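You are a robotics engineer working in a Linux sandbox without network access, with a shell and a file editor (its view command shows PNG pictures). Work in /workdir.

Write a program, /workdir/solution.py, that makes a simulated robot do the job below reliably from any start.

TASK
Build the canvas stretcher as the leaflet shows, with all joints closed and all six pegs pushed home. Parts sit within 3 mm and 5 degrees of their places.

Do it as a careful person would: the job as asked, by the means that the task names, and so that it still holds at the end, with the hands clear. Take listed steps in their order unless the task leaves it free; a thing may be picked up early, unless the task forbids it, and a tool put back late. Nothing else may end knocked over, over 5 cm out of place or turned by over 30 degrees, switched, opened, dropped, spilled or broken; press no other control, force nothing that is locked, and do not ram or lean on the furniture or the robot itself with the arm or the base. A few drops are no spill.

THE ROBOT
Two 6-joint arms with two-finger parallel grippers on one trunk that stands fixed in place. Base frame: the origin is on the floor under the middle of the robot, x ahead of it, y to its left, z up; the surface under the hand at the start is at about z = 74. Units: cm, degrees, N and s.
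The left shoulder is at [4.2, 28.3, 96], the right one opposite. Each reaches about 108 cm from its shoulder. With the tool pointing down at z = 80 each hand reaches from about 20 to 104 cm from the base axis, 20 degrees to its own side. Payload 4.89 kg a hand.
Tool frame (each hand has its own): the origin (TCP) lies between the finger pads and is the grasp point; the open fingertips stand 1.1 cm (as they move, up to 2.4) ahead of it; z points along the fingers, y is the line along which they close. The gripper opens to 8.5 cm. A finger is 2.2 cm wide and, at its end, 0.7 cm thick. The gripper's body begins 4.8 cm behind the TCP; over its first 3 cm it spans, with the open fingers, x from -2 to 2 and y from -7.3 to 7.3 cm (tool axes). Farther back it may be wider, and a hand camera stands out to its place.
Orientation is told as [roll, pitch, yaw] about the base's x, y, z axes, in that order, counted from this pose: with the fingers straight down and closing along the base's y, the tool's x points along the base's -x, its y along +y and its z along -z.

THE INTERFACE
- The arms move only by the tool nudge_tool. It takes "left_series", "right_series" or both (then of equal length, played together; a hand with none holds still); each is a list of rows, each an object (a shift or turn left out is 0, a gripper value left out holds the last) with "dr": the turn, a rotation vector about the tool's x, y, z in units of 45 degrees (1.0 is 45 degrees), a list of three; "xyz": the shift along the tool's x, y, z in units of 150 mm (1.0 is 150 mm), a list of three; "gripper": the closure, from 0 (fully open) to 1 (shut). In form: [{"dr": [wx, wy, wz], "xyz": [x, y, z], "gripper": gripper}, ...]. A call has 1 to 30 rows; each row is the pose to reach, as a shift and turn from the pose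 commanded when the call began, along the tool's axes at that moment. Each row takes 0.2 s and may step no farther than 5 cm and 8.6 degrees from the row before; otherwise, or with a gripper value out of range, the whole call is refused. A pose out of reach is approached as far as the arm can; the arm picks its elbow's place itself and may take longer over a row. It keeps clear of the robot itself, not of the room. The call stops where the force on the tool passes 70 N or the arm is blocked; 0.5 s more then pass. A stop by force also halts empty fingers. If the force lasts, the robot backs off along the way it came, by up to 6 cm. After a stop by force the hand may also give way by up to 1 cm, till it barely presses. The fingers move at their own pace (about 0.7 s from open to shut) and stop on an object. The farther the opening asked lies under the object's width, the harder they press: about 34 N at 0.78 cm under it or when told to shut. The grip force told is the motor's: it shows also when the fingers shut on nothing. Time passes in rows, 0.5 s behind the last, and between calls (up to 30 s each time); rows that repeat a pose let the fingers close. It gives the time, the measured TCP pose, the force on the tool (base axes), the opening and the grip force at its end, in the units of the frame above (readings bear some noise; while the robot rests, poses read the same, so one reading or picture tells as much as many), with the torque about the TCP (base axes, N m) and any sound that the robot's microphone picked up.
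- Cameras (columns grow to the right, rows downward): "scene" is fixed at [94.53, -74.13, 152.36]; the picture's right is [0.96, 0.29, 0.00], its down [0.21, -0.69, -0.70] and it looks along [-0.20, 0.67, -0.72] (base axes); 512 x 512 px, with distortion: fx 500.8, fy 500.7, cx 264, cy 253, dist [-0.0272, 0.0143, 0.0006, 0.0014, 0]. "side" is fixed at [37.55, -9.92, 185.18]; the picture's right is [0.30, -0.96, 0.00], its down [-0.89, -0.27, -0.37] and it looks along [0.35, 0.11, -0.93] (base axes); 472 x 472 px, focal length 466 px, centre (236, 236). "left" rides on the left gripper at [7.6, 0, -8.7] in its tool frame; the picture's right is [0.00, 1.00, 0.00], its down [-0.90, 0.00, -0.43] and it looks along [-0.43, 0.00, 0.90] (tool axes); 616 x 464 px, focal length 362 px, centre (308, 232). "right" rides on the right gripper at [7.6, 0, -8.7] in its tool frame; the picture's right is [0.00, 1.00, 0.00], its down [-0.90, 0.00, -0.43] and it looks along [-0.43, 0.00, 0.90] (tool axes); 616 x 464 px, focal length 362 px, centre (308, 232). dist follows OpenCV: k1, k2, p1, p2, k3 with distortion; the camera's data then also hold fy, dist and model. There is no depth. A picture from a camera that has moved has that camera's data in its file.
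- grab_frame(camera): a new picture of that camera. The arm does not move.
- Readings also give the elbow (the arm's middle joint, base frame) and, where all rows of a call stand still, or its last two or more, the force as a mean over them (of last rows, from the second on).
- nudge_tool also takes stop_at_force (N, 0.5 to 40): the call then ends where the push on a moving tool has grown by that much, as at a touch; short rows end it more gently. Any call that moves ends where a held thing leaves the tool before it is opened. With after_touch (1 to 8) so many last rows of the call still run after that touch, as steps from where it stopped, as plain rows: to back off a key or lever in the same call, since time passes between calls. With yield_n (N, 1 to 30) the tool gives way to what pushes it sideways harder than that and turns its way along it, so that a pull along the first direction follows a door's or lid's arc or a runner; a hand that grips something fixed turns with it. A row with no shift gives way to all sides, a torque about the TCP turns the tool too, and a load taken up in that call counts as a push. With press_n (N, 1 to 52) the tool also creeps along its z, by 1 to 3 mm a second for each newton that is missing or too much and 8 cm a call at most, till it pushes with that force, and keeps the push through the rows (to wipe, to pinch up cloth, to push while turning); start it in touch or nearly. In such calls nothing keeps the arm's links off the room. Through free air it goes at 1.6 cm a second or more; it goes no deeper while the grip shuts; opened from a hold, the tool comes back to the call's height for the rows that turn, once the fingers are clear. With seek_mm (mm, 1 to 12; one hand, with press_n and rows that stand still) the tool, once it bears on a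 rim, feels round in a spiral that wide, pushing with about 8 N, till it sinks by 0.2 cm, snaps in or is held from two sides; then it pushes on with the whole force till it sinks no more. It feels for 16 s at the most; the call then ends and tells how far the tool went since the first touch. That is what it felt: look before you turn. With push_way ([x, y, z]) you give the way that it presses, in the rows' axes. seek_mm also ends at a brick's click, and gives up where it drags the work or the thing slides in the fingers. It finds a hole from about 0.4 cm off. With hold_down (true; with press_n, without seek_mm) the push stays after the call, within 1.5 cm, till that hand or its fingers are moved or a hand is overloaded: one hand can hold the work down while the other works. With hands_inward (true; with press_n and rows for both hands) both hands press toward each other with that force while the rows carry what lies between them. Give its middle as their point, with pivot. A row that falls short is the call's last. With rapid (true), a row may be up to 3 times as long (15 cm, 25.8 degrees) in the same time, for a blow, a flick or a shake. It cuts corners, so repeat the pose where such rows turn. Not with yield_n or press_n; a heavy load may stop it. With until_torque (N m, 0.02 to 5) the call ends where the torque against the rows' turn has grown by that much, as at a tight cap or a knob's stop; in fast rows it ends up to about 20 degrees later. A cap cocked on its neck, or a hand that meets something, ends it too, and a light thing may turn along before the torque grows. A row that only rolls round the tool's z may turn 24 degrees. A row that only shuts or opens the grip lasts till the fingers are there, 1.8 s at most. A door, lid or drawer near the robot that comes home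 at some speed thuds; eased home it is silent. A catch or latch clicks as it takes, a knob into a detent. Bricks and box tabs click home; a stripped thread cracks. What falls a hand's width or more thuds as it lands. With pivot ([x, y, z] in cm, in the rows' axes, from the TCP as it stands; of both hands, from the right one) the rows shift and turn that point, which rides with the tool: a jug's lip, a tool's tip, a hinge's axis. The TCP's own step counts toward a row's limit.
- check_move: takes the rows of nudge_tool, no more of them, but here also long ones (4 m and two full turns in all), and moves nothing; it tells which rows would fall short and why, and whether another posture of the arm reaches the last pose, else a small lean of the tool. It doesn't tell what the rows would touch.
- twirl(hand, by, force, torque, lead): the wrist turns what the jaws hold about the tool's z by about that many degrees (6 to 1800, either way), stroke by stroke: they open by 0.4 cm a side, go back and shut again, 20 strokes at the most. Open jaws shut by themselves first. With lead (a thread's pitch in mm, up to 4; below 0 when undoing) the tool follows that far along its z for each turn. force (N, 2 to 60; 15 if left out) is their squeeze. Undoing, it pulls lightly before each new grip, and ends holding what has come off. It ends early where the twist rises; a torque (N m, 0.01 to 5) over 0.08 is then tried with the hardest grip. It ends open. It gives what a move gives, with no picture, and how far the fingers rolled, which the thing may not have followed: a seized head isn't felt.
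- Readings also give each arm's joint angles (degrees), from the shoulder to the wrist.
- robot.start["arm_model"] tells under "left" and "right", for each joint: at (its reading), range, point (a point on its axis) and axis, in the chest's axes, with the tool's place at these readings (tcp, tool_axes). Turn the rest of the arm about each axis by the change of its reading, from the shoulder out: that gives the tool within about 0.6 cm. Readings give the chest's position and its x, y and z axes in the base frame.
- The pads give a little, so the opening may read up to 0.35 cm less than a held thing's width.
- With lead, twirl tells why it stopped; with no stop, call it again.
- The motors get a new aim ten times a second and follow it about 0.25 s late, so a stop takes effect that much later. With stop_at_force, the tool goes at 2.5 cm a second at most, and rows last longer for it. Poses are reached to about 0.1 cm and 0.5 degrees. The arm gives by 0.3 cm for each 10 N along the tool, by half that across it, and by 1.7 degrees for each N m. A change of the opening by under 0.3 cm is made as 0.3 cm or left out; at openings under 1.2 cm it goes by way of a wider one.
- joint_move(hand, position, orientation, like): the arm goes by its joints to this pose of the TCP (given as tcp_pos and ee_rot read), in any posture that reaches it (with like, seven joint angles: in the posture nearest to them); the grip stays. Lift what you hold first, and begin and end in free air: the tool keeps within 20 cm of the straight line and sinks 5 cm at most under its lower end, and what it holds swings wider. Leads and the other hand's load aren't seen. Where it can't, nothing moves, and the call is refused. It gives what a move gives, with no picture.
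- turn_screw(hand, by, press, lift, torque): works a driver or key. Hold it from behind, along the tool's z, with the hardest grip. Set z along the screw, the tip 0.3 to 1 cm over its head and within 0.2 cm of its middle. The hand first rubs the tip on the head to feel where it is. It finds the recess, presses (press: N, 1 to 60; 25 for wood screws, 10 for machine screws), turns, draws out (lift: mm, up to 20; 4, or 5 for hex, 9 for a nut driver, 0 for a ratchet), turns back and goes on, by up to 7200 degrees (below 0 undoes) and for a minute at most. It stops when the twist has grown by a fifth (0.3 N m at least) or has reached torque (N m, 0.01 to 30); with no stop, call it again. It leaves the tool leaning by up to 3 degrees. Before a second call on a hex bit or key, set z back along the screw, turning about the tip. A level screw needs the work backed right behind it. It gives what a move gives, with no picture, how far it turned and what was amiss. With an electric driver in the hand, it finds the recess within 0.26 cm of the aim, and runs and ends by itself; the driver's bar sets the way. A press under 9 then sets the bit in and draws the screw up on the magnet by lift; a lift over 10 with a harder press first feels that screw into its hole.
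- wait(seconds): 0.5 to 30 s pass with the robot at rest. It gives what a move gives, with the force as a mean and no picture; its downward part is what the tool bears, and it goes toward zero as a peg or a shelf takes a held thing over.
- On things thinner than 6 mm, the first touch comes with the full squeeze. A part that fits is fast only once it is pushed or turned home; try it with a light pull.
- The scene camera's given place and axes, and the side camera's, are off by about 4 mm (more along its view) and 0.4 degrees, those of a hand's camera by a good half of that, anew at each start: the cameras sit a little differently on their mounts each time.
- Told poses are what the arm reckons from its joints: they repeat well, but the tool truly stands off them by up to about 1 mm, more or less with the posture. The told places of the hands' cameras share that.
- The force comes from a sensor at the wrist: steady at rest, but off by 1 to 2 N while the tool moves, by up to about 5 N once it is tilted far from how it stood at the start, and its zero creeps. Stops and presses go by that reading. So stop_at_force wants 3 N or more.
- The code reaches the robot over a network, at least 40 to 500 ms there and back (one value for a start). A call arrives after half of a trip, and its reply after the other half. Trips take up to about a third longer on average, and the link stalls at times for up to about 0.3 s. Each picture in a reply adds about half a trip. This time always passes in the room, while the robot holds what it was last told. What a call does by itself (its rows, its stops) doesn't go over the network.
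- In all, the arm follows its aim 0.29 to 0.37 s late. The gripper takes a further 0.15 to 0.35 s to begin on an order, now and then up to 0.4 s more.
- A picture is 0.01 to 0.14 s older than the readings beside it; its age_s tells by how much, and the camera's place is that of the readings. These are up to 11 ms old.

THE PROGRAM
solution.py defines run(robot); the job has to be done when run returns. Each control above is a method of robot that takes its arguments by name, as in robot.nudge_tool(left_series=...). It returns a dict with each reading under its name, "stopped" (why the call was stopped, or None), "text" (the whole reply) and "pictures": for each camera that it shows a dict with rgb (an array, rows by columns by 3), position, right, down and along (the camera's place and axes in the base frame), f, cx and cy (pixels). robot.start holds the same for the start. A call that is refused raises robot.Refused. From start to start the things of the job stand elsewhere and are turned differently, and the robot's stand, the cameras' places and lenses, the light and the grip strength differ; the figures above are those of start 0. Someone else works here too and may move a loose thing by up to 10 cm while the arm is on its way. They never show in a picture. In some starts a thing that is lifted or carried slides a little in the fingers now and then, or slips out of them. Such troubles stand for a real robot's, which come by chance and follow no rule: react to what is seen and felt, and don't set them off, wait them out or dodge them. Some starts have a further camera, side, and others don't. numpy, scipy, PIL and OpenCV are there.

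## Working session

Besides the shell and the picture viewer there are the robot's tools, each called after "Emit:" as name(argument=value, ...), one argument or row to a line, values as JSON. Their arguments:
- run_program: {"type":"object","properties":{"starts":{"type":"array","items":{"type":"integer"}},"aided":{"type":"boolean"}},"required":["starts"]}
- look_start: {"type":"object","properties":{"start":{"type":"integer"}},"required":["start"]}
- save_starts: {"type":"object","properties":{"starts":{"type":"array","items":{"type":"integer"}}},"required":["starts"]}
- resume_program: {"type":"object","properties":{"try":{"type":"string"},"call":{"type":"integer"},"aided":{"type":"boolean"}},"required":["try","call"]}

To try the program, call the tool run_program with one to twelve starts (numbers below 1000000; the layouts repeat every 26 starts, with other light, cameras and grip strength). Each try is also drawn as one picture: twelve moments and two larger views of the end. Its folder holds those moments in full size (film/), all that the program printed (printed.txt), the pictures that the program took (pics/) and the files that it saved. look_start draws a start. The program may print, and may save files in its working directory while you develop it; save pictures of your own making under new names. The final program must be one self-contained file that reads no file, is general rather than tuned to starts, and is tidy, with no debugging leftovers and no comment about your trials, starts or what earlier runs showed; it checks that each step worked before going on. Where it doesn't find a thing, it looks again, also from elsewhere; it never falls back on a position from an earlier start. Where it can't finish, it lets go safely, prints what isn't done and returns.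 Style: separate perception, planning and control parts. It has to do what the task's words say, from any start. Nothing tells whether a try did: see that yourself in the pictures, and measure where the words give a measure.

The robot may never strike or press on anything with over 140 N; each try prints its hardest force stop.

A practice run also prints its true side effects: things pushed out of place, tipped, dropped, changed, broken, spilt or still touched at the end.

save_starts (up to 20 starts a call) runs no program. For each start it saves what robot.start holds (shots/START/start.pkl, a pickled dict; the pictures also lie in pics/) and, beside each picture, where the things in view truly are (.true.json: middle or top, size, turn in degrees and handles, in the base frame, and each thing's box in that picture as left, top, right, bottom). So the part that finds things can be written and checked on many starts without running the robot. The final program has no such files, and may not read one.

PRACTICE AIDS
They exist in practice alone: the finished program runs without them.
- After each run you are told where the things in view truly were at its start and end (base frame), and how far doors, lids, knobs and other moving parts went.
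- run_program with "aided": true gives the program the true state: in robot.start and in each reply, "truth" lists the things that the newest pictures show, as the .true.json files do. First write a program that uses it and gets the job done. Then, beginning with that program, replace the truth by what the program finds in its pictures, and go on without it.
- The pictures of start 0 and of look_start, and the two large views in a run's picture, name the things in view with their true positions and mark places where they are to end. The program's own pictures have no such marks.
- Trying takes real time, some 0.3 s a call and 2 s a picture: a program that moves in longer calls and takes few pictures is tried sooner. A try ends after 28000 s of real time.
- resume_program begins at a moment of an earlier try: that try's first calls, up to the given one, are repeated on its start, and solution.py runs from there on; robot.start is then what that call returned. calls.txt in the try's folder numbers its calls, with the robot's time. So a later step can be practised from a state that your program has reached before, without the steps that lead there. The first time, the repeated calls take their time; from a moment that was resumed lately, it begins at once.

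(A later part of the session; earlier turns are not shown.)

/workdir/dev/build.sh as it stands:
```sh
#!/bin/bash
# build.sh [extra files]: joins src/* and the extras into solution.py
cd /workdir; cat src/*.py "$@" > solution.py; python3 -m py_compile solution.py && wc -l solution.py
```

```bash
cd /workdir; cat src/80_job.py; cat dev/trace.py dev/lib.py dev/lg.sh dev/ed.py dev/sv.py
```

```text
# ======================================================================================
# Control: the steps of the leaflet
# ======================================================================================

ANYWHERE = (0, -1.5, 1.5, -3, 3, -4.5, 4.5, -6, 6)
ENTRY = TENON_TIP - SHOULDER


class Job:
    """Looks at how far the work has come, does the next step, and starts over after any trouble."""

    def __init__(self, robot):
        self.worker = Worker(robot)
        self.pressed = set()

    @property
    def scene(self):
        return self.worker.scene

    @property
    def planner(self):
        return self.worker.planner

    @property
    def outward(self):
        """The sign of the site's x that leads away from the robot."""
        return 1 if self.scene.site[:3, 0] @ self.scene.rack.middle > 0 else -1

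    def run(self):
        worker = self.worker
        worker.set_up()
        stale, troubles, in_a_row = True, 0, 0
        for _ in range(150):
            try:
                if stale:
                    worker.survey()
                    stale = False
                if not self.next_step():
                    return
                in_a_row = 0
            except FAULTS as trouble:
                print(f"Looking again: {trouble}")
                troubles, in_a_row, stale = troubles + 1, in_a_row + 1, True
                if troubles > 25 or in_a_row > 7:
                    raise
                worker.recover()
            self.planner.variety = min(3.0, 1.0 * max(0, in_a_row - 1))
        raise Trouble("the work makes no headway")

    def left_to_do(self):
        if self.scene is None or not self.scene.bars:
            return "everything"
        state = Progress(self.scene)
        steps = [(len(state.shorts) < 3, f"{3 - len(state.shorts)} short bars to join"),
                 (not state.second_within(0.5, 0.2), "the second long bar to join"),
                 (len(self.pressed) < 6, f"{6 - len(self.pressed)} pegs to push home")]
        return ", ".join(step for due, step in steps if due) or "the last check"

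    def next_step(self):
        """Does the step that is due. False when none is left."""
        state = Progress(self.scene)
        if state.second_within(0.5, 0.2):
            return self.next_peg(state)
        holes = list(self.scene.rack.holes) + [hole for _, _, hole in state.peg_holes()]
        placed = [self.scene.peg_in(hole) for hole in holes]
        loose = [peg for peg in self.scene.pegs if peg not in placed]
        for peg in sorted(loose, key=lambda peg: (slope(peg.pose[:3, 2]) > 20, -room(peg.middle[None], self.scene.things(peg)))):
            if self.stow_peg(peg):
                return True
        self.next_bar(state)
        return True

    # ---- bars

    def move_bar(self, bar, arms, goals):
        def plan():
            options = (self.planner.transfer(arm, bar, bar_grasps(bar, ANYWHERE), goals()) for arm in arms)
            return next((option for option in options if option), None)
        return self.worker.relocate(bar, plan)

    def park(self, bar):
        """Moves a bar out of the building zone, or else a neighbour that keeps the fingers from it."""
        others = sorted(self.scene.solids(bar, self.scene.rack), key=lambda other: room(carry(bar.pose, body_points(bar.shape)), [other], 9))
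        state = Progress(self.scene)
        for candidate in [bar] + [o for o in others if o in state.loose_shorts + [state.second]][:1]:
            if self.move_bar(candidate, self.worker.arms, lambda: self.planner.bar_places(candidate)):
                return
        raise Trouble(f"a {bar.shape.name} is in the way and cannot be moved")

    def bring(self, bar, goal):
        """Carries a bar to a pose, or one stage nearer to where the building hand can take it."""
        worker = self.worker
        if self.move_bar(bar, [worker.builder], lambda: [(0.0, goal), (0.0, goal @ flat_pose(0, 0, 0, 180))]):
            return
        if not self.move_bar(bar, worker.arms[::-1], lambda: self.planner.bar_places(bar, worker.builder)):
            self.park(bar)

    def next_bar(self, state):
        scene, site, out = self.scene, self.scene.site, self.outward
        slot = next((slot for slot in (out, 0, -out) if slot not in state.shorts), None)
        offset = -out * MORTISE_PITCH / 2 if slot == out and -out not in state.shorts else 0.0
        seat = site @ flat_pose(offset, BAR_WIDTH / 2 + 0.03, BAR_Z)
        off = to_twist(inverse(seat) @ state.frame)
        seated = is_flat(state.first) and abs(off[0]) < 1.0 and abs(off[1]) + 0.1 * abs(off[5]) < 0.25

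        if slot is None:
            due, staged = state.second, state.frame @ flat_pose(0, 2 * TENON_HOLE + ENTRY + 1.5, 0)
        else:
            staged = state.slot_pose(slot, ENTRY + 1.5)
            due = min(state.loose_shorts, key=lambda bar: np.linalg.norm(bar.middle - staged[:3, 3]))
        for bar in state.loose_shorts + [state.second]:
            if scene.on_site(carry(bar.pose, bar.shape.corners))[:, 1].min() < BUILDING_ZONE and not (seated and bar is due):
                return self.park(bar)
        if not seated:
            return self.seat_first(state, seat)
        for joined in state.shorts:
            if state.gap(joined) > 0.25 and not state.second_within(0.6, ENTRY - 0.3):
                return self.join_short(state.shorts[joined], joined)
        ready = state.second_within(2.0, ENTRY + 3.0) if slot is None else near_pose(due, staged, 2.0, 8)
        if not ready:
            return self.bring(due, staged)
        return self.join_second() if slot is None else self.join_short(due, slot)

    def slide(self, bar, offsets, goal):
        """Plans a grip for sliding a bar along the board."""
        grasps = [grasp for grasp in bar_grasps(bar, offsets, rolls=(0,))]
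        return self.planner.transfer(self.worker.builder, bar, grasps, [(0.0, goal)], sliding=True)

    def seat_first(self, state, seat):
        """Lays the first long bar, with any short bars that are in it, against the rack."""
        worker, arm, bar = self.worker, self.worker.builder, state.first
        beside = seat @ flat_pose(0, 3.0, 0)
        if not state.shorts and not near_pose(bar, beside, 4.0, 10):
            return self.bring(bar, beside)
        worker.inspect(arm, bar, heading(state.frame[:3, 0]) - 90)
        worker.refit([arm.view()], self.scene.rack)
        state = Progress(self.scene)
        bar.pose = state.frame
        seat = self.scene.site @ flat_pose(self.scene.on_site(seat[:3, 3])[0], BAR_WIDTH / 2 + 0.03, BAR_Z)
        transfer = self.slide(bar, (0, -4, 4, -6.5, 6.5, -9, 9, -11.5, 11.5, -13, 13), seat)
        if transfer is None and 0 in state.shorts:
            middle = state.shorts[0]
            transfer = self.slide(middle, (0, -3, 3), seat @ inverse(state.frame) @ middle.pose)
        if transfer is None:
            transfer = self.slide(bar, (0, -4, 4, -6.5, 6.5, -9, 9), seat @ flat_pose(0, 3.0, 0))
        if transfer is None:
            raise Trouble("the first long bar cannot be slid to the rack")
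        worker.take(transfer)
        riders = [(thing, inverse(transfer.thing.pose) @ thing.pose) for thing in [bar, *state.shorts.values()]]
        tool = transfer.goal @ inverse(worker.held)
        along = (tool[:3, 3] - arm.aim[:3, 3]) @ seat[:3, 0]
        if state.shorts and abs(along) > 1.0:
            # A dragged short bar trails askew in its mortise; going too far and back sets it square.
            arm.feel(shifted(tool, 0.3 * np.sign(along) * seat[:3, 0]), 10, 0.2)
        arm.feel(tool, 10, 0.2)
        worker.release()
        base = transfer.thing.pose
        for thing, place in riders:
            thing.pose = base @ place
        self.review()

    def review(self):
        """Looks at the work from above and updates the bars that are part of it."""
        worker, state = self.worker, Progress(self.scene)
        yaw = heading(state.frame[:3, 0])
        views = [worker.look(worker.builder, carry(state.frame, (0, 7, 0)), 29, yaw + 90, -8)]
        if state.shorts:
            views.append(worker.look(worker.builder, carry(state.frame, (0, 16, 0)), 29, yaw - 90, -8))
        bars = [state.first, *state.shorts.values()] + ([state.second] if state.second_within(3.0, 8.0) else [])
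        worker.refit(views, self.scene.rack, *bars)
        worker.refit(views, *bars, reaches=(0.2, 0.1))
        worker.expect(*views)
        return Progress(self.scene)

    def line_up(self, bar, partners, wanted):
        """Steers the held bar, by pictures, to the pose that `wanted()` gives."""
        worker, arm = self.worker, self.worker.builder
        for _ in range(5):
            bar.pose = arm.pose @ worker.held
            view = arm.view()
            worker.refit([view], bar, *partners, reaches=(0.3, 0.15, 0.1), spread=(1.0, 1.0, 0.003, 0.01, 0.01, 0.1))
            worker.held = inverse(arm.pose) @ bar.pose
            error = to_twist(inverse(wanted()) @ bar.pose)
            across, along = (error[1], error[0]) if bar.shape is SHORT else error[:2]
            across += np.radians(error[5]) * TENON_TIP * (bar.shape is SHORT)
            if abs(across) < 0.035 and abs(along) < 0.12 and abs(error[5]) < 0.25:
                return
            if arm.feel(wanted() @ inverse(bar.pose) @ arm.aim, 6, 0.15):
                raise Trouble(f"a {bar.shape.name} met something while being lined up")

    def join_short(self, bar, slot):
        """Pushes a short bar's tenon into a mortise of the first long bar."""
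        worker, arm, state = self.worker, self.worker.builder, Progress(self.scene)
        first, toward = state.first, -state.frame[:3, 1]
        view = worker.look(arm, carry(state.slot_pose(slot), (3, 0, 0)), 23, heading(toward) + 180, -8)
        worker.refit([view], bar, first, reaches=COARSE)
        worker.expect(view)
        bar.pose = facing(bar, toward)
        state = Progress(self.scene)
        grasps = [g for g in bar_grasps(bar, (6.5, 5.5), rolls=(0,)) if g.tool[:3, 0] @ toward > 0]
        transfer = self.planner.transfer(arm, bar, grasps, [(0.0, state.slot_pose(slot))], sliding=True)
        if transfer is None:
            raise Trouble("a short bar cannot be gripped before its mortise")
        worker.take(transfer)
        if slot not in state.shorts:
            self.line_up(bar, [first], lambda: Progress(self.scene).slot_pose(slot, ENTRY + 0.35))
        home = Progress(self.scene).slot_pose(slot, -0.04)
        arm.feel(shifted(arm.aim, ((home[:3, 3] - bar.middle) @ toward) * toward), 6, 0.08)
        worker.release()
        view = worker.look(arm, carry(state.slot_pose(slot), (3, 0, 0)), 23, heading(toward) + 180, -8)
        worker.refit([view], bar, first, reaches=COARSE)
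        worker.expect(view)

    def join_second(self):
        """Sets the three free tenons in line and pushes the second long bar onto them."""
        worker, arm = self.worker, self.worker.builder
        state = self.review()
        if not state.second_within(0.6, ENTRY - 0.3):
            across, far = state.tips()[:, 0], self.outward
            if abs(across[1 + far]) > 0.15 and self.swing_short(state, far, -across[1 + far]):
                return
            for slot in (0, -far):
                off = across[1 + far] - across[1 + slot]
                if abs(off) > 0.1 and self.swing_short(state, slot, off):
                    return
        bar, middle, frame = state.second, state.shorts[0], state.frame
        bar.pose, middle.pose = facing(bar, frame[:3, 0]), facing(middle, frame[:3, 1])
        home = frame @ flat_pose(0, 2 * TENON_HOLE, 0)
        out = self.outward
        grasps = [g for g in bar_grasps(bar, (-4 * out, -5 * out), rolls=(0,)) if g.tool[:3, 0] @ frame[:3, 0] * out > 0]
        grasps += [g._replace(cost=g.cost + 2) for g in bar_grasps(bar, (4 * out, 5 * out), rolls=(0,))
                   if g.tool[:3, 0] @ frame[:3, 0] * out < 0]
        transfer = self.planner.transfer(arm, bar, grasps, [(0.0, home)], sliding=True)
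        if transfer is None:
            raise Trouble("the second long bar cannot be gripped before the tenons")
        worker.take(transfer)
        if not state.second_within(0.6, ENTRY - 0.3):
            spread = state.tips()[:, 0]
            beside = (spread.max() + spread.min()) / 2 - spread[1]

            def before_tips():
                return make_pose(carry(middle.pose, (TENON_TIP, 0, 0)), frame[:3, :3]) @ flat_pose(beside, BAR_WIDTH / 2 + 0.4, 0)

            self.line_up(bar, [middle], before_tips)
            if arm.feel(shifted(arm.aim, -1.3 * frame[:3, 1]), 5, 0.06):
                worker.release()
                raise Trouble("the second long bar did not go onto the tenons")
        bar.pose = arm.pose @ worker.held
        arm.feel(shifted(arm.aim, (home[:3, 3] - 0.3 * frame[:3, 1] - bar.middle) * (1, 1, 0)), 6, 0.06)
        worker.release()
        self.review()

    def swing_short(self, state, slot, by):
        """Swings a short bar in its mortise so that its free tip moves across."""
        worker, arm, bar = self.worker, self.worker.builder, state.shorts[slot]
        bar.pose = facing(bar, state.frame[:3, 1])
        root = make_pose((-TENON_HOLE, 0, 0))
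        goal = bar.pose @ root @ flat_pose(0, 0, 0, -np.degrees(by / (TENON_HOLE + TENON_TIP))) @ inverse(root)
        transfer = self.slide(bar, (5.5, 4, 2), goal)
        if transfer is None:
            return False
        worker.take(transfer)
        arm.feel(goal @ inverse(bar.pose) @ arm.aim, 8, 0.05)
        worker.release()
        return True

    # ---- pegs

    def upright_goals(self, hole, depth):
        return [(0.0, flat_pose(*(hole - depth * UP), yaw)) for yaw in range(0, 360, 15)]

    def plan_peg(self, peg, holes):
        """A transfer of a peg, standing or lying, into one of the holes."""
        lean = slope(peg.pose[:3, 2])
        if lean > 110:
            return None
        grasps, depth = (head_grasps(peg), 1.3) if lean < 70 else (raising_grasps(peg), 0.75)
        goals = [(np.linalg.norm(hole - peg.middle) / 30, pose) for hole in holes for _, pose in self.upright_goals(hole, depth)]
        return self.planner.transfer(self.worker.builder, peg, list(grasps), goals)

    def stow_peg(self, peg):
        """Stands a loose peg in the rack, or takes a step toward that. False if nothing can be done."""
        rack = self.scene.rack
        holes = [hole for hole in rack.holes if self.scene.peg_in(hole) is None and room(hole[None] + UP, self.scene.things(peg, rack)) > 0.9]
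        return self.set_peg(peg, rack, holes) or self.lay_out_peg(peg)

    def set_peg(self, peg, host, holes):
        worker = self.worker
        transfer = self.plan_peg(peg, holes)
        if transfer is None:
            return False
        worker.inspect(transfer.arm, peg, tool_yaw(transfer.grasp.tool))
        if any(self.scene.peg_in(hole) is peg for hole in host.holes):
            return True
        transfer = self.plan_peg(peg, holes)
        if transfer is None:
            return False
        worker.take(transfer)
        self.insert_peg(transfer, host)
        return True

    def insert_peg(self, transfer, host):
        """Guides the held peg's tip into a hole and lets go of it there."""
        worker, (arm, peg, _, goal) = self.worker, transfer
        index = int(np.argmin(np.linalg.norm(host.holes - goal[:3, 3], axis=1)))
        depth = host.holes[index][2] - goal[2, 3]
        for aside in (0.0, 0.0, 0.2, -0.2):
            worker.lift_to(goal)
            view = arm.view()
            peg.pose = arm.pose @ worker.held
            worker.refit([view], host, spread=(1.0, 1.0, 0.003, 0.01, 0.01, 0.3))
            peg.pose = fit_held_peg(peg, view).pose
            worker.held = inverse(arm.pose) @ peg.pose
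            hole = host.holes[index] + aside * level(tool_yaw(arm.pose))
            righting = Rotation.align_vectors([UP], [peg.pose[:3, 2]])[0].as_matrix()
            goal = make_pose(hole - depth * UP, righting @ peg.pose[:3, :3])
            tool = goal @ inverse(worker.held)
            if arm.feel(shifted(tool, (depth + 0.6) * UP), 6, 0.4):
                raise Trouble("a peg met something above its hole")
            arm.settle(shifted(tool, (depth + 0.4) * UP), worker.held[:3, 3], 0.02)
            arm.feel(tool, 8, 0.08)
            if hole[2] - (arm.pose @ worker.held)[2, 3] > 0.4:
                worker.release()
                peg.pose = peg_pose(host.holes[index] + PEG_HEAD / 2 * UP, UP)
                return
        raise Trouble("a peg does not go into its hole")

    def lay_out_peg(self, peg):
        """Moves a peg to an open place, lying with its tip away from the robot unless it stands."""
        def plan():
            lean = slope(peg.pose[:3, 2])
            grasps = list(head_grasps(peg) if lean < 70 else lifting_grasps(peg) if lean < 110 else shank_grasps(peg))
            goals = []
            for cost, point in self.planner.peg_places(self.worker.builder, peg):
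                away = heading(point - self.worker.builder.reach.base)
                for yaw in (0, -40, 40):
                    if lean < 70:
                        goals.append((cost, flat_pose(*point, away + 3 * yaw)))
                    elif lean < 110:
                        goals.append((cost + abs(yaw) / 40, peg_pose(point + PEG_RADIUS * UP, -level(away + yaw))))
                    else:
                        goals += toppling_poses(point, away + yaw, cost + abs(yaw) / 40)
            options = (self.planner.transfer(arm, peg, grasps, goals) for arm in self.worker.arms)
            return next((option for option in options if option), None)
        return self.worker.relocate(peg, plan)

    def next_peg(self, state):
        """Sets or presses the next peg of the frame. False when all six are home."""
        scene = self.scene
        holes = state.peg_holes()
        for name, bar, hole in holes:
            peg = scene.peg_in(hole)
            if peg is not None and name in self.pressed:
                continue
            self.pressed.discard(name)
            if peg is not None:
                self.press_peg(name, bar, peg)
                return True
            placed = [scene.peg_in(place) for _, _, place in holes]
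            spare = sorted((p for p in scene.pegs if p not in placed), key=lambda p: np.linalg.norm(p.middle - hole))
            for peg in spare:
                if slope(peg.pose[:3, 2]) < 20 and self.set_peg(peg, bar, [hole]):
                    return True
            if any(self.stow_peg(peg) for peg in spare):
                return True
            raise Trouble("no peg is at hand for the next hole")
        return not self.review().second_within(0.5, 0.2)

    def press_peg(self, name, bar, peg):
        """Presses a peg home with the shut fingertips."""
        worker, arm = self.worker, self.worker.builder
        hole = min(bar.holes, key=lambda hole: np.linalg.norm(hole - peg.middle))
        options = []
        for yaw, tilt in itertools.product(range(0, 360, 15), (0, -12, 12, -24, 24, -36, 36)):
            axes = tool_pose((0, 0, 0), yaw, tilt)[:3, :3]
            tool = by_fingertips(hole + PEG_HEAD * UP, axes, 0.0, -1.1 * np.sign(tilt and axes[2, 0]))
            cost = abs(tilt) / 6 + abs(arm.reach.roll(tool) - arm.reach.roll(arm.pose)) / 100
            if arm.reach.reaches(shifted(tool, 4 * UP)):
                options.append((cost + self.planner.hand_cost(arm, tool, (0.0,), peg), tool))
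        cost, tool = min(options, key=lambda option: option[0], default=(np.inf, None))
        if cost == np.inf:
            raise Trouble("a peg cannot be reached to press it")
        worker.travel(arm, shifted(tool, 2.0 * UP), opening=0.0)
        arm.grip(0.0)
        arm.settle(shifted(tool, 2.0 * UP), (0, 0, 2.4), 0.05)
        arm.feel(shifted(tool, -0.3 * UP), 5, 0.15)
        proud = arm.press(48)[2, 3] - tool[2, 3]
        arm.move(shifted(arm.aim, 3.5 * UP), stride=0.8)
        if proud > 0.2:
            raise Trouble(f"a peg still stands {proud:.1f} cm proud")
        self.pressed.add(name)


def run(robot):
    job = Job(robot)
    try:
        job.run()
        print("The stretcher is built: all joints are closed and all six pegs are home.")
    except FAULTS as fault:
        print(f"Stopped: {fault}. Not done: {job.left_to_do()}.")
        job.worker.recover()
    job.worker.withdraw()

import pickle, time, traceback, sys, resource
np.set_printoptions(precision=3,suppress=True,linewidth=200)
def fmt(t):
    p=getattr(t,'pose',t)
    if getattr(t,'shape',None) is PEG: return f"[{t.middle.round(2)} axis {p[:3,2].round(2)}]"
    return f"[{p[0,3]:.2f} {p[1,3]:.2f} {p[2,3]:.2f} yaw {heading(p[:3,0]):.2f}"+(f" p {np.degrees(np.arcsin(p[2,0])):.1f} r {np.degrees(np.arcsin(p[2,1])):.1f}]" if p[2,2]<0.9999 else ']')
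_S={'n':0,'calls':0,'depth':0,'truth':None,'t0':time.time()}
def _say(*a): print(f"{_S['calls']:4d} "+'  '*_S['depth']+' '.join(str(x) for x in a),flush=True)
def _terr(t):
    if not _S['truth']: return ''
    c=[x for x in _S['truth'] if t.shape.name.split()[0] in x['name']]
    if not c: return ''
    x=min(c,key=lambda x:np.linalg.norm(np.subtract(x['centre'],t.middle))); return f"err {np.round(t.middle-x['centre'],2)} tilt {x['tilt']}"
_T={'pic':0,'move':0}
def _pic(self,camera):
    t0=time.time(); r=self.robot.grab_frame(camera=camera); _T['pic']+=time.time()-t0; _S['calls']+=1; _S['truth']=r.get('truth'); p=r['pictures'][camera]
    if camera in self.arms:
        arm=self.arms[camera]; _S['n']+=1
        pickle.dump({'pic':p,'last':{k:v for k,v in self.readings.items() if k!='pictures'},'mount':(arm.mount.told,arm.mount.correction),'gains':self.gains[camera],'hand':camera,'truth':r.get('truth'),
          'things':[(t.shape.name,t.pose) for t in _S['w'].scene.things()] if _S['w'].scene else []},open(f'snap_{_S["n"]}.pkl','wb'))
    return p
Station.picture=_pic
_play0=Arm._play
def _play1(self,poses,opening=None,**o):
    _S['calls']+=1
    t0=time.time(); f0=self.force
    try: r=_play0(self,poses,opening,**o)
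    finally:
        _T['move']+=time.time()-t0
        st=self.station.readings
        if st['stopped'] or 'as far as' in st['text'] or 'press_n' in o or (o and np.linalg.norm(self.force-f0)>2.5):
            _say('·',self.name,{k:v for k,v in o.items() if k!='push_way'},(st['stopped'] or ('SHORT' if 'as far as' in st['text'] else ''))[:_S.setdefault('cut',[22]*9999).pop(0) if st['stopped'] else 9],'dF',self.force-f0,'miss',to_twist(self.pose)[:3]-poses[-1][:3,3],'w',self.opening, st.get('sound') or '')
    return r
Arm._play=_play1
def _wrap(cls,name,pre=None,post=None):
    f=getattr(cls,name)
    def g(self,*a,**k):
        _S['w']=getattr(self,'worker',self if isinstance(self,Worker) else _S.get('w'))
        if pre: _say('>',name,pre(self,*a,**k))
        _S['depth']+=bool(pre)
        try: r=f(self,*a,**k)
        finally: _S['depth']-=bool(pre)
        if post: _say('<',name,f"#{_S['n']}",post(self,r,*a,**k))
        return r
    setattr(cls,name,g)
_wrap(Worker,'set_up',lambda s:'')
_wrap(Worker,'calibrate',None,lambda s,r,arm,t:f"{arm.name} {r} {to_twist(arm.mount.correction)} {fmt(t)}")
_wrap(Worker,'survey',lambda s:'',lambda s,r:'\n          '.join(['']+[t.shape.name+fmt(t) for t in s.scene.solids()]+[' '.join(f'{t.middle.round(1)}/{slope(t.pose[:3,2]):.0f}' for t in s.scene.pegs)]))
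_wrap(Worker,'inspect',None,lambda s,r,arm,t,y:f"{arm.name} {t.shape.name} {fmt(t)} {_terr(t)}")
_wrap(Worker,'take',None,lambda s,r,t:f"{t.arm.name} w {t.arm.opening} open {t.grasp.opening:.1f} cost {t.grasp.cost:.1f} at {t.arm.pose[:3,3]} yaw {tool_yaw(t.arm.pose):.0f} lean {slope(-t.arm.pose[:3,2]):.0f} F {t.arm.force}")
_wrap(Worker,'put_down',None,lambda s,r,g:fmt(g))
_wrap(Worker,'recover',lambda s:(traceback.format_exc() if sys.exc_info()[0] not in (None,Trouble) else ''))
for _n in ('park','bring','stow_peg','lay_out_peg'): _wrap(Job,_n,lambda s,t,*a:t.shape.name+fmt(t))
_wrap(Job,'set_peg',lambda s,p,h,hs:h.shape.name+(str(hs[0]) if len(hs)==1 else ''))
_wrap(Job,'seat_first',lambda s,st,seat:fmt(st.frame)+fmt(seat))
def _state(s,*a,**k):
    st=Progress(s.scene); o=f"A {fmt(inverse(s.scene.site)@st.frame)} rack {fmt(s.scene.rack)} gaps { {k:round(float(st.gap(k)),3) for k in st.shorts} }"
    if len(st.shorts)==3: o+=f" tips {st.tips()[:,0].round(2).tolist()}"
    if st.second_within(3,8): o+=f" B {st.second_holes().T.round(2).tolist()}"
    return o
_wrap(Job,'review',None,_state)
_wrap(Job,'join_short',lambda s,b,slot:slot,_state)
_wrap(Job,'join_second',lambda s:'')
_wrap(Job,'swing_short',lambda s,st,slot,by:f"{slot} {by:.3f}")
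_wrap(Job,'line_up',None,lambda s,r,b,p,w:to_twist(inverse(w())@b.pose))
_wrap(Job,'press_peg',lambda s,n,b,p:n)
_wrap(Arm,'press',lambda s,f:f'{f} at {s.pose[:3,3]}',lambda s,r,f:f'{r[:3,3]} '+s.station.readings['text'][:0])
_fhp=fit_held_peg
def fit_held_peg(peg,view):
    r=_fhp(peg,view); _say('held peg',f"#{_S['n']}",'tip moved',(r.pose[:3,3]-peg.pose[:3,3])@view.tool[:3,:3],'axis',(r.pose[:3,2]-peg.pose[:3,2])@view.tool[:3,:3]); return r
_run0=run
def run(robot):
    try:
        _run0(robot)
        if _S.get('last_survey',True) and _S['w'].scene:
            try: _S['w'].survey(); _say(_state(_S['w']),[_S['w'].scene.peg_in(h) is not None for _,_,h in Progress(_S['w'].scene).peg_holes()])
            except Trouble as e: _say('END SURVEY',e)
            _S['w'].withdraw()
    finally: _say('real time',round(time.time()-_S['t0']),'pictures',_S['n'],{k:round(v) for k,v in _T.items()},'cpu',round(time.process_time()),'MB',resource.getrusage(0).ru_maxrss//1024)
import glob,sys,pickle
sys.path.insert(0,'/workdir/dev')
exec(''.join(open(f).read() for f in sorted(glob.glob('/workdir/src/*.py'))))
np.set_printoptions(precision=3,suppress=True,linewidth=200)
import base as _b, data
def toolpose(st,h): return make_pose(st[h+'_tcp_pos'],_b.rot(*st[h+'_ee_rot']))
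def draw(view,things,others=(),scale=2,reach=0.1):
    im=np.clip(view.rgb,0,255).astype(np.uint8); im[view.open==0]=im[view.open==0]//2+np.array([0,40,0],np.uint8)
    im=cv2.resize(im,None,fx=scale,fy=scale,interpolation=cv2.INTER_CUBIC)
    for t in things:
        o=[x for x in list(things)+list(others) if x is not t]
        sets=[peg_outline(view,t,o)] if t.shape is PEG else [box_outline(view,t,o),hole_outline(view,t,o)]
        for _,px,_ in sets:
            for p in px: cv2.circle(im,tuple(np.round(((p+0.5)*scale-0.5)*16).astype(int).tolist()),16,(255,0,255),-1,cv2.LINE_AA,4)
    return im
def show(ims,cols=2,name='a'):
    ims=list(ims)
    while len(ims)%cols: ims.append(ims[0]*0)
    cv2.imwrite(f'/workdir/view/{name}.png',np.vstack([np.hstack(ims[i:i+cols]) for i in range(0,len(ims),cols)])[:,:,::-1])
def load(run,n,mount=None):
    d=pickle.load(open(f'/workdir/runs/{run}/snap_{n}.pkl','rb'))
    if mount is None:
        mount=Mount(d['mount'][0]); mount.correction=d['mount'][1]; mount.calibrated=True
    h=d['hand']; return View(d['pic'],d['gains'],mount,toolpose(d['last'],h),d['last'][h+'_width'])
def fmt(t):
    p=t.pose; return f"[{p[0,3]:.3f} {p[1,3]:.3f} {p[2,3]:.3f} yaw {heading(p[:3,0]):.2f} pitch {np.degrees(np.arcsin(p[2,0])):.2f} roll {np.degrees(np.arcsin(p[2,1])):.2f}]"
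def resid(v,t,others=()):
    pts,nr,fd,w,n=match_edges(v,t,list(others),0.2)
    W=carry(t.pose,pts); r=np.sum((fd-v.project(W))*nr,1)*v.depth(W)/362
    g={}
    for p,x,ww in zip(pts,r,w):
        if ww>1.2: k='hole%d'%round(p[0]/10)
        elif abs(p[0])>14.99 or abs(abs(p[0])-8.7)<.005 or abs(abs(p[0])-11.75)<.005: k='end%.1f%s'%(p[0],'T' if p[2]>0 else 'B')
        else: k='y%.1f%s'%(p[1],'T' if p[2]>0 else 'B')
        g.setdefault(k,[]).append(x)
    return ' '.join(f'{k}:{np.median(x):.3f}({len(x)})' for k,x in sorted(g.items()) if len(x)>2)
#!/bin/bash
# lg.sh RUN from to : compact log between call numbers
awk -v a=${2:-0} -v b=${3:-99999} '{ if ($1 ~ /^[0-9]+$/) n=$1; if (n>=a && n<=b) print }' /workdir/runs/$1/printed.txt | grep -v -E '^ {10}(peg rack|long bar|short bar)|> recover $|> survey $' | cut -c1-${W:-190}
def sub(path, old, new, count=1):
    path='/workdir/'+path
    s=open(path).read()
    assert s.count(old)>=1, (path, old)
    open(path,'w').write(s.replace(old,new,count))
G,V,S,C,K,P,A,W,J,T=('src/10_geometry.py','src/20_view.py','src/25_search.py','src/30_scene.py','src/40_kinematics.py','src/50_planner.py','src/60_arm.py','src/70_worker.py','src/80_job.py','dev/trace.py')
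import sys,pickle,cv2,numpy as np
# usage: sv.py out run scale names...
out,run,sc=sys.argv[1],sys.argv[2],float(sys.argv[3])
ims=[]
for n in sys.argv[4:]:
    rotate=n.endswith('r'); n=n.rstrip('r')
    im=pickle.load(open(f'{run}/snap_{n}.pkl','rb'))['pic']['rgb']
    if rotate: im=im[::-1,::-1]
    ims.append(cv2.resize(im,None,fx=sc,fy=sc,interpolation=cv2.INTER_CUBIC))
c=2 if len(ims)>1 else 1
if len(ims)>4:c=3
while len(ims)%c: ims.append(ims[0]*0)
cv2.imwrite(f'view/{out}.png',np.vstack([np.hstack(ims[i:i+c]) for i in range(0,len(ims),c)])[:,:,::-1])
```

```bash
cd /workdir; ls runs/014_start9 | grep -v snap_ ; sed -n 345,362p runs/014_start9/calls.txt | cut -c1-300; W=220 dev/lg.sh 014_start9 300 375
```

```text
calls.txt
film
film.png
pics
printed.txt
solution.py
345 702.0 s nudge_tool
346 705.7 s nudge_tool
347 705.7 s grab_frame
348 711.5 s nudge_tool
349 711.6 s grab_frame
350 715.8 s nudge_tool
351 715.8 s grab_frame
352 720.5 s nudge_tool
353 720.6 s grab_frame
354 723.8 s nudge_tool
355 725.5 s nudge_tool
356 727.6 s nudge_tool
357 728.5 s nudge_tool
358 730.2 s nudge_tool
359 732.3 s nudge_tool
360 733.2 s nudge_tool
361 734.9 s nudge_tool
362 737.0 s nudge_tool
 301   < take #71 right w 3.4 open 5.4 cost 1.0 at [69.98 20.76 77.48] yaw 90 lean 0 F [-1.   0.3  1.1]
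 306   < put_down #71 [85.63 -16.72 75.80 yaw 89.98]
 306 > join_short 1
 314   < take #72 right w 3.4 open 5.4 cost 1.0 at [ 85.61 -23.29  77.44] yaw 90 lean 0 F [-0.8  0.9  0.8]
 319   < line_up #75 [ 0.071  0.012  0.     0.    -0.    -0.035]
 326 < join_short #76 A [-6.66 1.75 75.80 yaw -0.09] rack [79.00 -37.93 76.60 yaw 0.04] gaps {1: -0.006}
 326 > seat_first [72.33 -31.69 75.80 yaw -0.06][78.99 -31.70 75.80 yaw 0.04]
 328   < inspect #77 right long bar [72.33 -31.68 75.80 yaw -0.03] err [ 0.03  0.12 -0.  ] tilt 0
 339   < take #78 right w 3.4 open 5.4 cost 5.1 at [ 60.87 -31.69  77.48] yaw -0 lean 0 F [-0.4  0.2  0.6]
 349   < review #80 A [-0.07 1.75 75.80 yaw -0.09] rack [79.02 -37.99 76.60 yaw 0.19] gaps {1: 0.027}
 349 > bring short bar[62.11 30.03 75.15 yaw 90.20 p -0.4 r -24.5]
 353   < inspect #82 right short bar [62.08 30.05 75.50 yaw 90.11 p -0.0 r -24.4] err [-0.02  0.05  0.  ] tilt 23
 354   · right {} SHORT dF [-0.1 -0.8  0.4] miss [ 0.988 -0.881  1.094] w 4.44 
Looking again: the right arm was stopped on its way: None
 357   · right {} SHORT dF [-0.1 -0.2 -0.3] miss [ 12.904  83.212 -22.53 ] w 5.44 
Looking again: the right arm was stopped on its way: None
 360   · right {} SHORT dF [-0.2 -0.2  0.2] miss [ 12.904  83.212 -22.54 ] w 6.44 
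Looking again: the right arm was stopped on its way: None
 363   · right {} SHORT dF [-0.1 -0.2  0.3] miss [ 12.904  83.212 -22.54 ] w 7.44 
Looking again: the right arm was stopped on its way: None
 366   · right {} SHORT dF [ 0.2 -0.1  0.5] miss [ 12.904  83.212 -22.54 ] w 8.44 
Looking again: the right arm was stopped on its way: None
 369   · right {} SHORT dF [-0.4 -0.1 -0.1] miss [ 12.904  83.212 -22.54 ] w 8.44 
Looking again: the right arm was stopped on its way: None
 372   · right {} SHORT dF [-0.2  0.1  0. ] miss [ 12.904  83.212 -22.54 ] w 8.44 
Looking again: the right arm was stopped on its way: None
 375   · right {} SHORT dF [ 0.3 -0.5  0.3] miss [ 12.904  83.212 -22.54 ] w 8.44 
Looking again: the right arm was stopped on its way: None
Stopped: the right arm was stopped on its way: None. Not done: 2 short bars to join, the second long bar to join, 6 pegs to push home.
```

```bash
cd /workdir; W=200 dev/lg.sh 014_start11 0 330 | head -90
```

```text
   0 > set_up 
  19   < calibrate #9 right True [-0.005  0.165 -0.335 -0.036  0.216  0.299] [79.00 -37.99 76.60 yaw -0.00]
  58   < calibrate #27 left True [-0.247  0.049 -0.    -0.24  -0.132 -0.203] [79.00 9.99 75.53 yaw 0.10]
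  58 < survey #27 
          [ 87.2 -28.7  76.3]/0 [ 84.8 -19.1  76.3]/0 [ 73.7 -29.6  76.3]/180 [ 73.5 -18.1  76.3]/0 [ 94.3 -20.1  76.3]/0 [ 66.4 -39.2  76.3]/0
  58 > stow_peg peg[[ 84.83 -19.14  76.3 ] axis [0. 0. 1.]]
  58   > set_peg peg rack
  63     < inspect #29 right peg [[ 84.81 -19.1   76.3 ] axis [-0.  0.  1.]] err [ 0.01 -0.    0.  ] tilt 0
  71     < take #29 right w 1.37 open 3.0 cost 0.0 at [ 84.84 -19.09  79.2 ] yaw -90 lean 0 F [-0.1 -0.1  1. ]
  74     held peg #30 tip moved [0.076 0.004 0.005] axis [0.023 0.    0.   ]
  82 > stow_peg peg[[ 73.49 -18.11  76.3 ] axis [0. 0. 1.]]
  82   > set_peg peg rack
  86     < inspect #32 right peg [[ 73.51 -18.09  76.3 ] axis [-0.  0.  1.]] err [0.01 0.01 0.  ] tilt 0
  98     < take #32 right w 1.37 open 3.0 cost 0.0 at [ 73.55 -18.07  79.19] yaw -0 lean 0 F [ 0.2 -0.4  0.5]
 100     · right {} stopped in row 6 (righ dF [-1.1 -0.7  0.6] miss [0.107 3.062 0.074] w 0.16 
Looking again: the right hand lost what it held
 124 < survey #42 
          [ 87.2 -28.7  76.3]/0 [ 94.3 -20.1  76.3]/0 [ 85.  -35.5  76.4]/0 [ 66.5 -39.2  76.3]/0 [ 72.5 -29.6  75.6]/90
 124 > stow_peg peg[[ 94.32 -20.12  76.3 ] axis [0. 0. 1.]]
 124   > set_peg peg rack
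 128     < inspect #44 right peg [[ 94.3  -20.09  76.3 ] axis [-0.  0.  1.]] err [-0.    0.01 -0.  ] tilt 0
 136     < take #44 right w 1.4 open 3.0 cost 0.9 at [ 94.3  -20.08  79.2 ] yaw -60 lean 0 F [-0.2 -0.5  0.9]
 139     held peg #45 tip moved [-0.001 -0.004  0.006] axis [ 0.029 -0.     0.   ]
 147 > stow_peg peg[[ 66.46 -39.24  76.3 ] axis [0. 0. 1.]]
 147   > set_peg peg rack
 151     < inspect #47 right peg [[ 66.51 -39.11  76.3 ] axis [0. 0. 1.]] err [ 0.01 -0.01 -0.  ] tilt 0
 159     < take #47 right w 1.4 open 3.0 cost 0.1 at [ 66.54 -39.08  79.23] yaw -150 lean 0 F [ 0.2 -0.5  0.7]
 162     held peg #48 tip moved [-0.035 -0.008  0.006] axis [ 0.024 -0.     0.   ]
 170 > stow_peg peg[[ 87.23 -28.73  76.3 ] axis [0. 0. 1.]]
 170   > set_peg peg rack
 174     < inspect #50 right peg [[ 87.21 -28.67  76.3 ] axis [-0.  0.  1.]] err [0.01 0.03 0.  ] tilt 0
 180     < take #50 right w 1.37 open 3.0 cost 1.1 at [ 87.21 -28.67  79.15] yaw -90 lean 0 F [-0.1  0.   0.8]
 183     held peg #51 tip moved [-0.047  0.004  0.001] axis [-0.001  0.     0.   ]
 191 > stow_peg peg[[ 72.49 -29.63  75.6 ] axis [0.94 0.34 0.  ]]
 191   > set_peg peg rack
 191   > lay_out_peg peg[[ 72.49 -29.63  75.6 ] axis [0.94 0.34 0.  ]]
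Looking again: a peg is not seen where it should be
 219 < survey #63 
          [ 85.  -35.5  76.4]/0 [ 79.  -35.5  76.4]/0 [ 73.  -40.5  76.4]/0 [ 85.  -40.5  76.4]/0 [ 73.  -29.5  75.6]/90
 219 > stow_peg peg[[ 73.   -29.52  75.6 ] axis [-1.  0.  0.]]
 219   > set_peg peg rack
 219   > lay_out_peg peg[[ 73.   -29.52  75.6 ] axis [-1.  0.  0.]]
Looking again: a peg is not seen where it should be
 247 < survey #75 
          [ 85.  -35.5  76.4]/0 [ 73.  -40.5  76.4]/0 [ 85.  -40.5  76.4]/0 [ 79.1 -35.5  76.4]/0 [ 72.5 -29.6  75.6]/90
 247 > stow_peg peg[[ 72.54 -29.58  75.6 ] axis [0.94 0.34 0.  ]]
 247   > set_peg peg rack
 247   > lay_out_peg peg[[ 72.54 -29.58  75.6 ] axis [0.94 0.34 0.  ]]
Looking again: a peg is not seen where it should be
 275 < survey #87 
          [ 85.  -35.5  76.4]/0 [ 85.  -40.5  76.4]/0 [ 79.  -35.5  76.4]/0 [ 73.  -40.5  76.4]/0 [ 72.5 -29.6  75.6]/90
 275 > stow_peg peg[[ 72.5 -29.6  75.6] axis [0.94 0.34 0.  ]]
 275   > set_peg peg rack
 275   > lay_out_peg peg[[ 72.5 -29.6  75.6] axis [0.94 0.34 0.  ]]
Looking again: a peg is not seen where it should be
 303 < survey #99 
          [ 85.  -35.5  76.4]/0 [ 79.  -35.5  76.4]/0 [ 73.  -40.5  76.4]/0 [ 85.  -40.5  76.4]/0 [ 72.5 -29.6  75.6]/90
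 303 > stow_peg peg[[ 72.55 -29.59  75.6 ] axis [0.94 0.34 0.  ]]
 303   > set_peg peg rack
 303   > lay_out_peg peg[[ 72.55 -29.59  75.6 ] axis [0.94 0.34 0.  ]]
Looking again: a peg is not seen where it should be
```

```bash
cd /workdir; python dev/sv.py a runs/014_start11 1 52 53 37 38; sed -n 1,30p dev/t8.py; cat dev/t5.py
```

```text
from lib import *
SH={s.name:s for s in (LONG,SHORT,RACK,PEG)}
def things(run,n): return [Thing(SH[a],b) for a,b in pickle.load(open(f'/workdir/runs/{run}/snap_{n}.pkl','rb'))['things']]
def dims(v,t,others):
    pts,nr,fd,w,n=match_edges(v,t,list(others),0.25)
    out=[]
    for h in t.shape.holes:
        m=(w>1.2)&(np.abs(pts[:,0]-h[0])<1)
        if m.sum()>=10:
            P=carry(inverse(t.pose),v.on_plane(fd[m],t.pose[2,3]+h[2]))[:,:2]
            s=np.linalg.lstsq(np.c_[2*P,np.ones(len(P))],(P**2).sum(1),rcond=None)[0]
            out.append(f'hole {s[0]:.3f},{s[1]:.3f} r{np.sqrt(s[2]+s[0]**2+s[1]**2):.3f}')
    for e in (SHOULDER,-SHOULDER,15,-15):
        m=(np.abs(pts[:,0]-e)<0.003)&(pts[:,2]>0.89)
        if m.sum()>=2: out.append(f'end {np.median(carry(inverse(t.pose),v.on_plane(fd[m],t.pose[2,3]+0.9))[:,0]):.3f}')
    return out
for n in (70,71,72,75,76,179,187,188,189,194,195,196):
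    v=load('012_start0',n); T=things('012_start0',n)
    for t in T:
        if t.shape in (LONG,SHORT) and v.shows(v.project(t.middle)) and v.depth(t.middle)<32:
            o=[x for x in T if x is not t]
            f,s,h=fit_thing(laid_flat(t,BAR_Z),[v],o,ON_LEVEL,COARSE)
            print(n,t.shape.name,round(s,2),fmt(f)[:30],dims(v,f,o))
from lib import *
import time
for s in sys.argv[1:]:
    run=f'011_start{s}'; V=[load(run,n) for n in range(9,18)]; T=data.things(int(s))
    v=load(run,1); q,rack=find_rack(v); rack,_,_=fit_thing(rack,[v],reaches=COARSE)
    yaw=heading(rack.pose[:3,0]); yaw+=180*(level(yaw)@rack.middle<0)
    board=Thing(BOARD,flat_pose(*rack.middle[:2],BOARD_Z,yaw)@flat_pose(0,37,0))
    t0=time.time(); B=find_bars(V,board); t1=time.time()
    bars=[b for _,b in B]
    for i,(q,b) in enumerate(B):
        vs=[v for v in V if (np.linalg.norm(v.tool[:2,3]-b.middle[:2])<40)]
        hand=[v for v in vs if (v in V[:5])==(carry(inverse(board.pose),b.middle)[1]<0)]
        f,sh,n=fit_bar(b,hand,[o for o in bars if o is not b]+[rack],COARSE); bars[i]=f
        t=min(T,key=lambda t:np.linalg.norm(np.subtract(t['centre'],f.middle)))
        print(s,b.shape.name,round(q,2),fmt(f),round(sh,2),n,'err',np.round(f.middle-t['centre'],2))
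    t2=time.time()
    for q,p in find_pegs(V,board,[board,rack]+bars):
        t=min(T,key=lambda t:np.linalg.norm(np.subtract(t['centre'],p.middle)))
        print('  peg',round(q,2),p.middle,p.pose[:3,2],'err',np.round(p.middle-t['centre'],2),t['tilt'])
    print('times',t1-t0,t2-t1,time.time()-t2)
```

View /workdir/view/a.png

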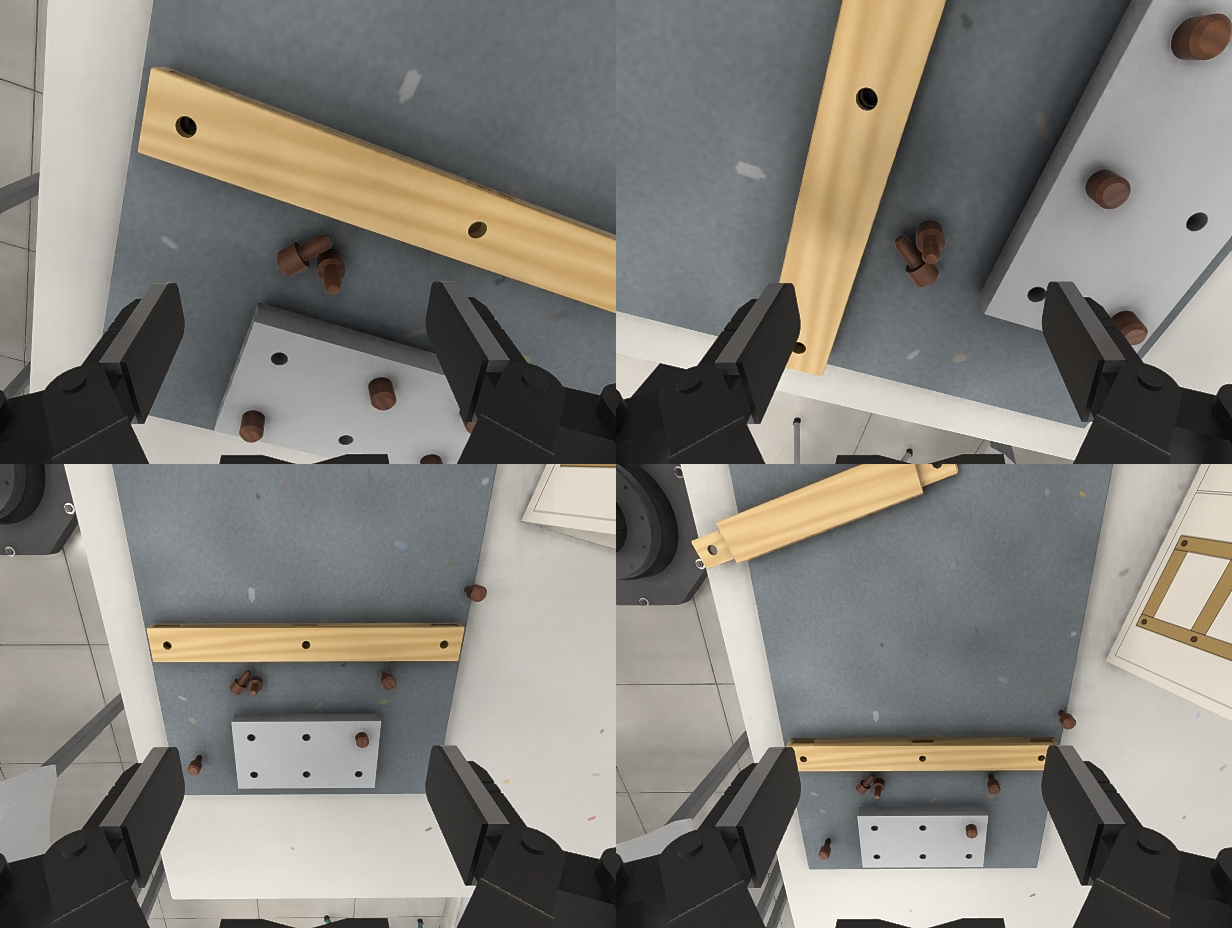

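```bash
cd /workdir; ls runs/014_start9/film; cp solution.py /tmp/sol_014.py; cat > solution.py <<'E'
import numpy as np
def run(robot):
    s=robot.start
    print(s['text'])
    for rows in ([{'xyz':[0,0,-0.1]}],[{'xyz':[0.1,0,0]}],[{'xyz':[-0.1,0,0]}],[{'xyz':[0,0.1,0]}],[{'xyz':[0,-0.1,0]}],[{'xyz':[0,0,0.05]}]):
        print(rows, robot.check_move(right_series=rows)['text'][:400])
E
```

```text
00_0s.png
01_24s.png
02_58s.png
03_92s.png
04_119s.png
05_173s.png
06_239s.png
07_310s.png
08_391s.png
09_489s.png
10_637s.png
11_762s.png
```

Emit:
resume_program(
  try="014_start9",
  call=354,
  aided=true,
)

```text
start 9: the program ran to its end; ended at 724 s after 6 calls; force stops 0; side effects: none; picture: runs/015_start9/film.png
truly, at the start (base frame, cm): long stretcher bar middle [73.5, -7.9, 75.8], turned 69.0 degrees; short stretcher bar middle [62.1, 30.0, 75.5], turned -90.0 degrees; short stretcher bar middle [77.9, 32.1, 75.8], turned -82.0 degrees; short stretcher bar middle [92.7, 35.6, 75.8], turned 47.0 degrees; stretcher peg middle [70.0, -30.6, 76.3], turned 45.0 degrees; stretcher peg middle [89.5, -35.4, 76.3], turned -47.0 degrees; stretcher peg middle [74.3, -30.4, 76.3], turned 114.0 degrees; stretcher peg middle [90.1, -44.1, 76.3], turned -147.0 degrees; stretcher peg middle [93.6, -40.1, 76.3], turned -51.0 degrees; stretcher peg middle [66.7, -19.2, 76.3], turned 159.0 degrees; long stretcher bar middle [79.0, 10.0, 75.8], turned -90.0 degrees; stretcher work board middle [79.0, -1.0, 75.3], turned -90.0 degrees
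truly, at the end (base frame, cm): long stretcher bar middle [79.0, -31.8, 75.8], turned 90.0 degrees; short stretcher bar middle [62.1, 30.0, 75.5], turned -90.0 degrees; short stretcher bar middle [92.2, -21.5, 75.8], turned -90.0 degrees; short stretcher bar middle [92.7, 35.6, 75.8], turned 47.0 degrees; stretcher peg middle [73.0, -40.5, 76.4], turned 30.0 degrees; stretcher peg middle [79.0, -40.5, 76.4], turned -49.0 degrees; stretcher peg middle [73.0, -35.5, 76.4], turned 121.0 degrees; stretcher peg middle [85.0, -35.5, 76.4], turned -151.0 degrees; stretcher peg middle [85.0, -40.5, 76.4], turned -60.0 degrees; stretcher peg middle [79.0, -35.5, 76.4], turned 150.0 degrees; long stretcher bar middle [76.0, 3.0, 75.8], turned -89.0 degrees; stretcher work board middle [79.0, -1.0, 75.3], turned -90.0 degrees
time: 723.8
left_tcp_pos: [49.73, 37.31, 106.04]
left_ee_rot: [0.1, 0.1, 11.9]
left_force: [0.9, -0.2, 1.9]
left_moment: [-0.01, 0.14, 0.02]
left_width: 5.4
left_grip_force: 0.0
left_joint angles: [-11.6, -8.8, 0.0, 110.2, 101.3, 90.1, 0.4]
left_elbow: [-0.21, 40.01, 137.99]
right_tcp_pos: [61.21, 29.18, 83.24]
right_ee_rot: [-17.5, -0.9, 98.1]
right_force: [-0.2, 0.5, 1.0]
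right_moment: [-0.08, 0.01, -0.07]
right_width: 4.44
right_grip_force: 0.1
right_joint angles: [46.4, 60.6, 0.0, 48.9, 123.9, 100.1, -52.9]
right_elbow: [31.0, -14.7, 116.91]
right hand out of reach, approached as far as the arm can: row 9 (row 9: the arm would meet the other arm; short by 1.0 cm and 6.0 degrees)
right joints allow a turn about the tool's z of: [220.0, -120.0]
chest position: [-0.02, -0.0, 96.01]
chest axes: [[1.0, 0.0, 0.0], [0.0, 1.0, 0.0], [0.0, 0.0, 1.0]]
[{'xyz': [0, 0, -0.1]}] right hand would fall short: row 1 (row 1: the arm would meet the other arm; short by 1.3 cm and 0.0 degrees; no clear posture reaches the last pose from here; it does with the tool turned by [2.0, -15.0, 0.0] degrees about the base axes)
[{'xyz': [0.1, 0, 0]}] every row is in reach
[{'xyz': [-0.1, 0, 0]}] right hand would fall short: row 1 (row 1: the arm would meet the other arm; short by 1.5 cm and 0.0 degrees; no clear posture reaches the last pose from here; it does with the tool turned by [2.0, -15.0, 0.0] degrees about the base axes)
[{'xyz': [0, 0.1, 0]}] every row is in reach
[{'xyz': [0, -0.1, 0]}] every row is in reach
[{'xyz': [0, 0, 0.05]}] every row is in reach
```

```bash
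cd /workdir; dev/build.sh dev/trace.py; python - <<'E'
import cv2,numpy as np
a=[cv2.imread(p) for p in ('runs/014_start9/film/11_762s.png','runs/014_start10/film/'+sorted(__import__('os').listdir('runs/014_start10/film'))[-1])]
print([x.shape for x in a])
cv2.imwrite('view/a.png',np.hstack(a))
E
grep -v -E '^ {10}(peg rack|long bar|short bar)' runs/014_start10/printed.txt | tail -n 22 | cut -c1-170
```

```text
2155 solution.py
[(400, 640, 3), (400, 640, 3)]
          [ 34.3 -77.5  76.4]/0 [ 35.  -85.3  76.4]/0 [ 30.  -73.2  76.4]/0 [ 38.6 -81.7  76.4]/0 [ 26.5 -76.8  76.4]/0 [ 30.7 -81.1  76.4]/0
 492 > join_short -1
Looking again: a short bar cannot be gripped before its mortise
 494 > recover 
 496 > survey 
 516 < survey #125 
          [ 34.3 -77.5  76.4]/0 [ 35.  -85.3  76.4]/0 [ 26.6 -76.7  76.4]/0 [ 30.  -73.2  76.4]/0 [ 30.7 -81.   76.4]/0 [ 38.5 -81.7  76.4]/0
 516 > join_short -1
Looking again: a short bar cannot be gripped before its mortise
 519 > recover 
 521 > survey 
 541 < survey #136 
          [ 34.3 -77.5  76.4]/0 [ 38.5 -81.7  76.4]/0 [ 30.  -73.2  76.4]/0 [ 35.  -85.3  76.4]/0 [ 26.6 -76.8  76.4]/0 [ 30.6 -81.1  76.4]/0
 541 > join_short -1
Looking again: a short bar cannot be gripped before its mortise
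Stopped: a short bar cannot be gripped before its mortise. Not done: 1 short bars to join, the second long bar to join, 6 pegs to push home.
 543 > recover 
 546 > survey 
 566 < survey #147 
          [ 34.3 -77.5  76.4]/0 [ 35.1 -85.2  76.4]/0 [ 38.6 -81.7  76.4]/0 [ 30.  -73.2  76.4]/0 [ 26.6 -76.7  76.4]/0 [ 30.7 -81.   76.4]/0
 566 A [0.05 1.80 75.80 yaw -0.31] rack [32.53 -79.22 76.60 yaw -44.96] gaps {0: 0.003, 1: 0.174} [False, False, False, False, False, False]
 567 real time 1098 pictures 147 {'pic': 77, 'move': 816} cpu 166 MB 211
```

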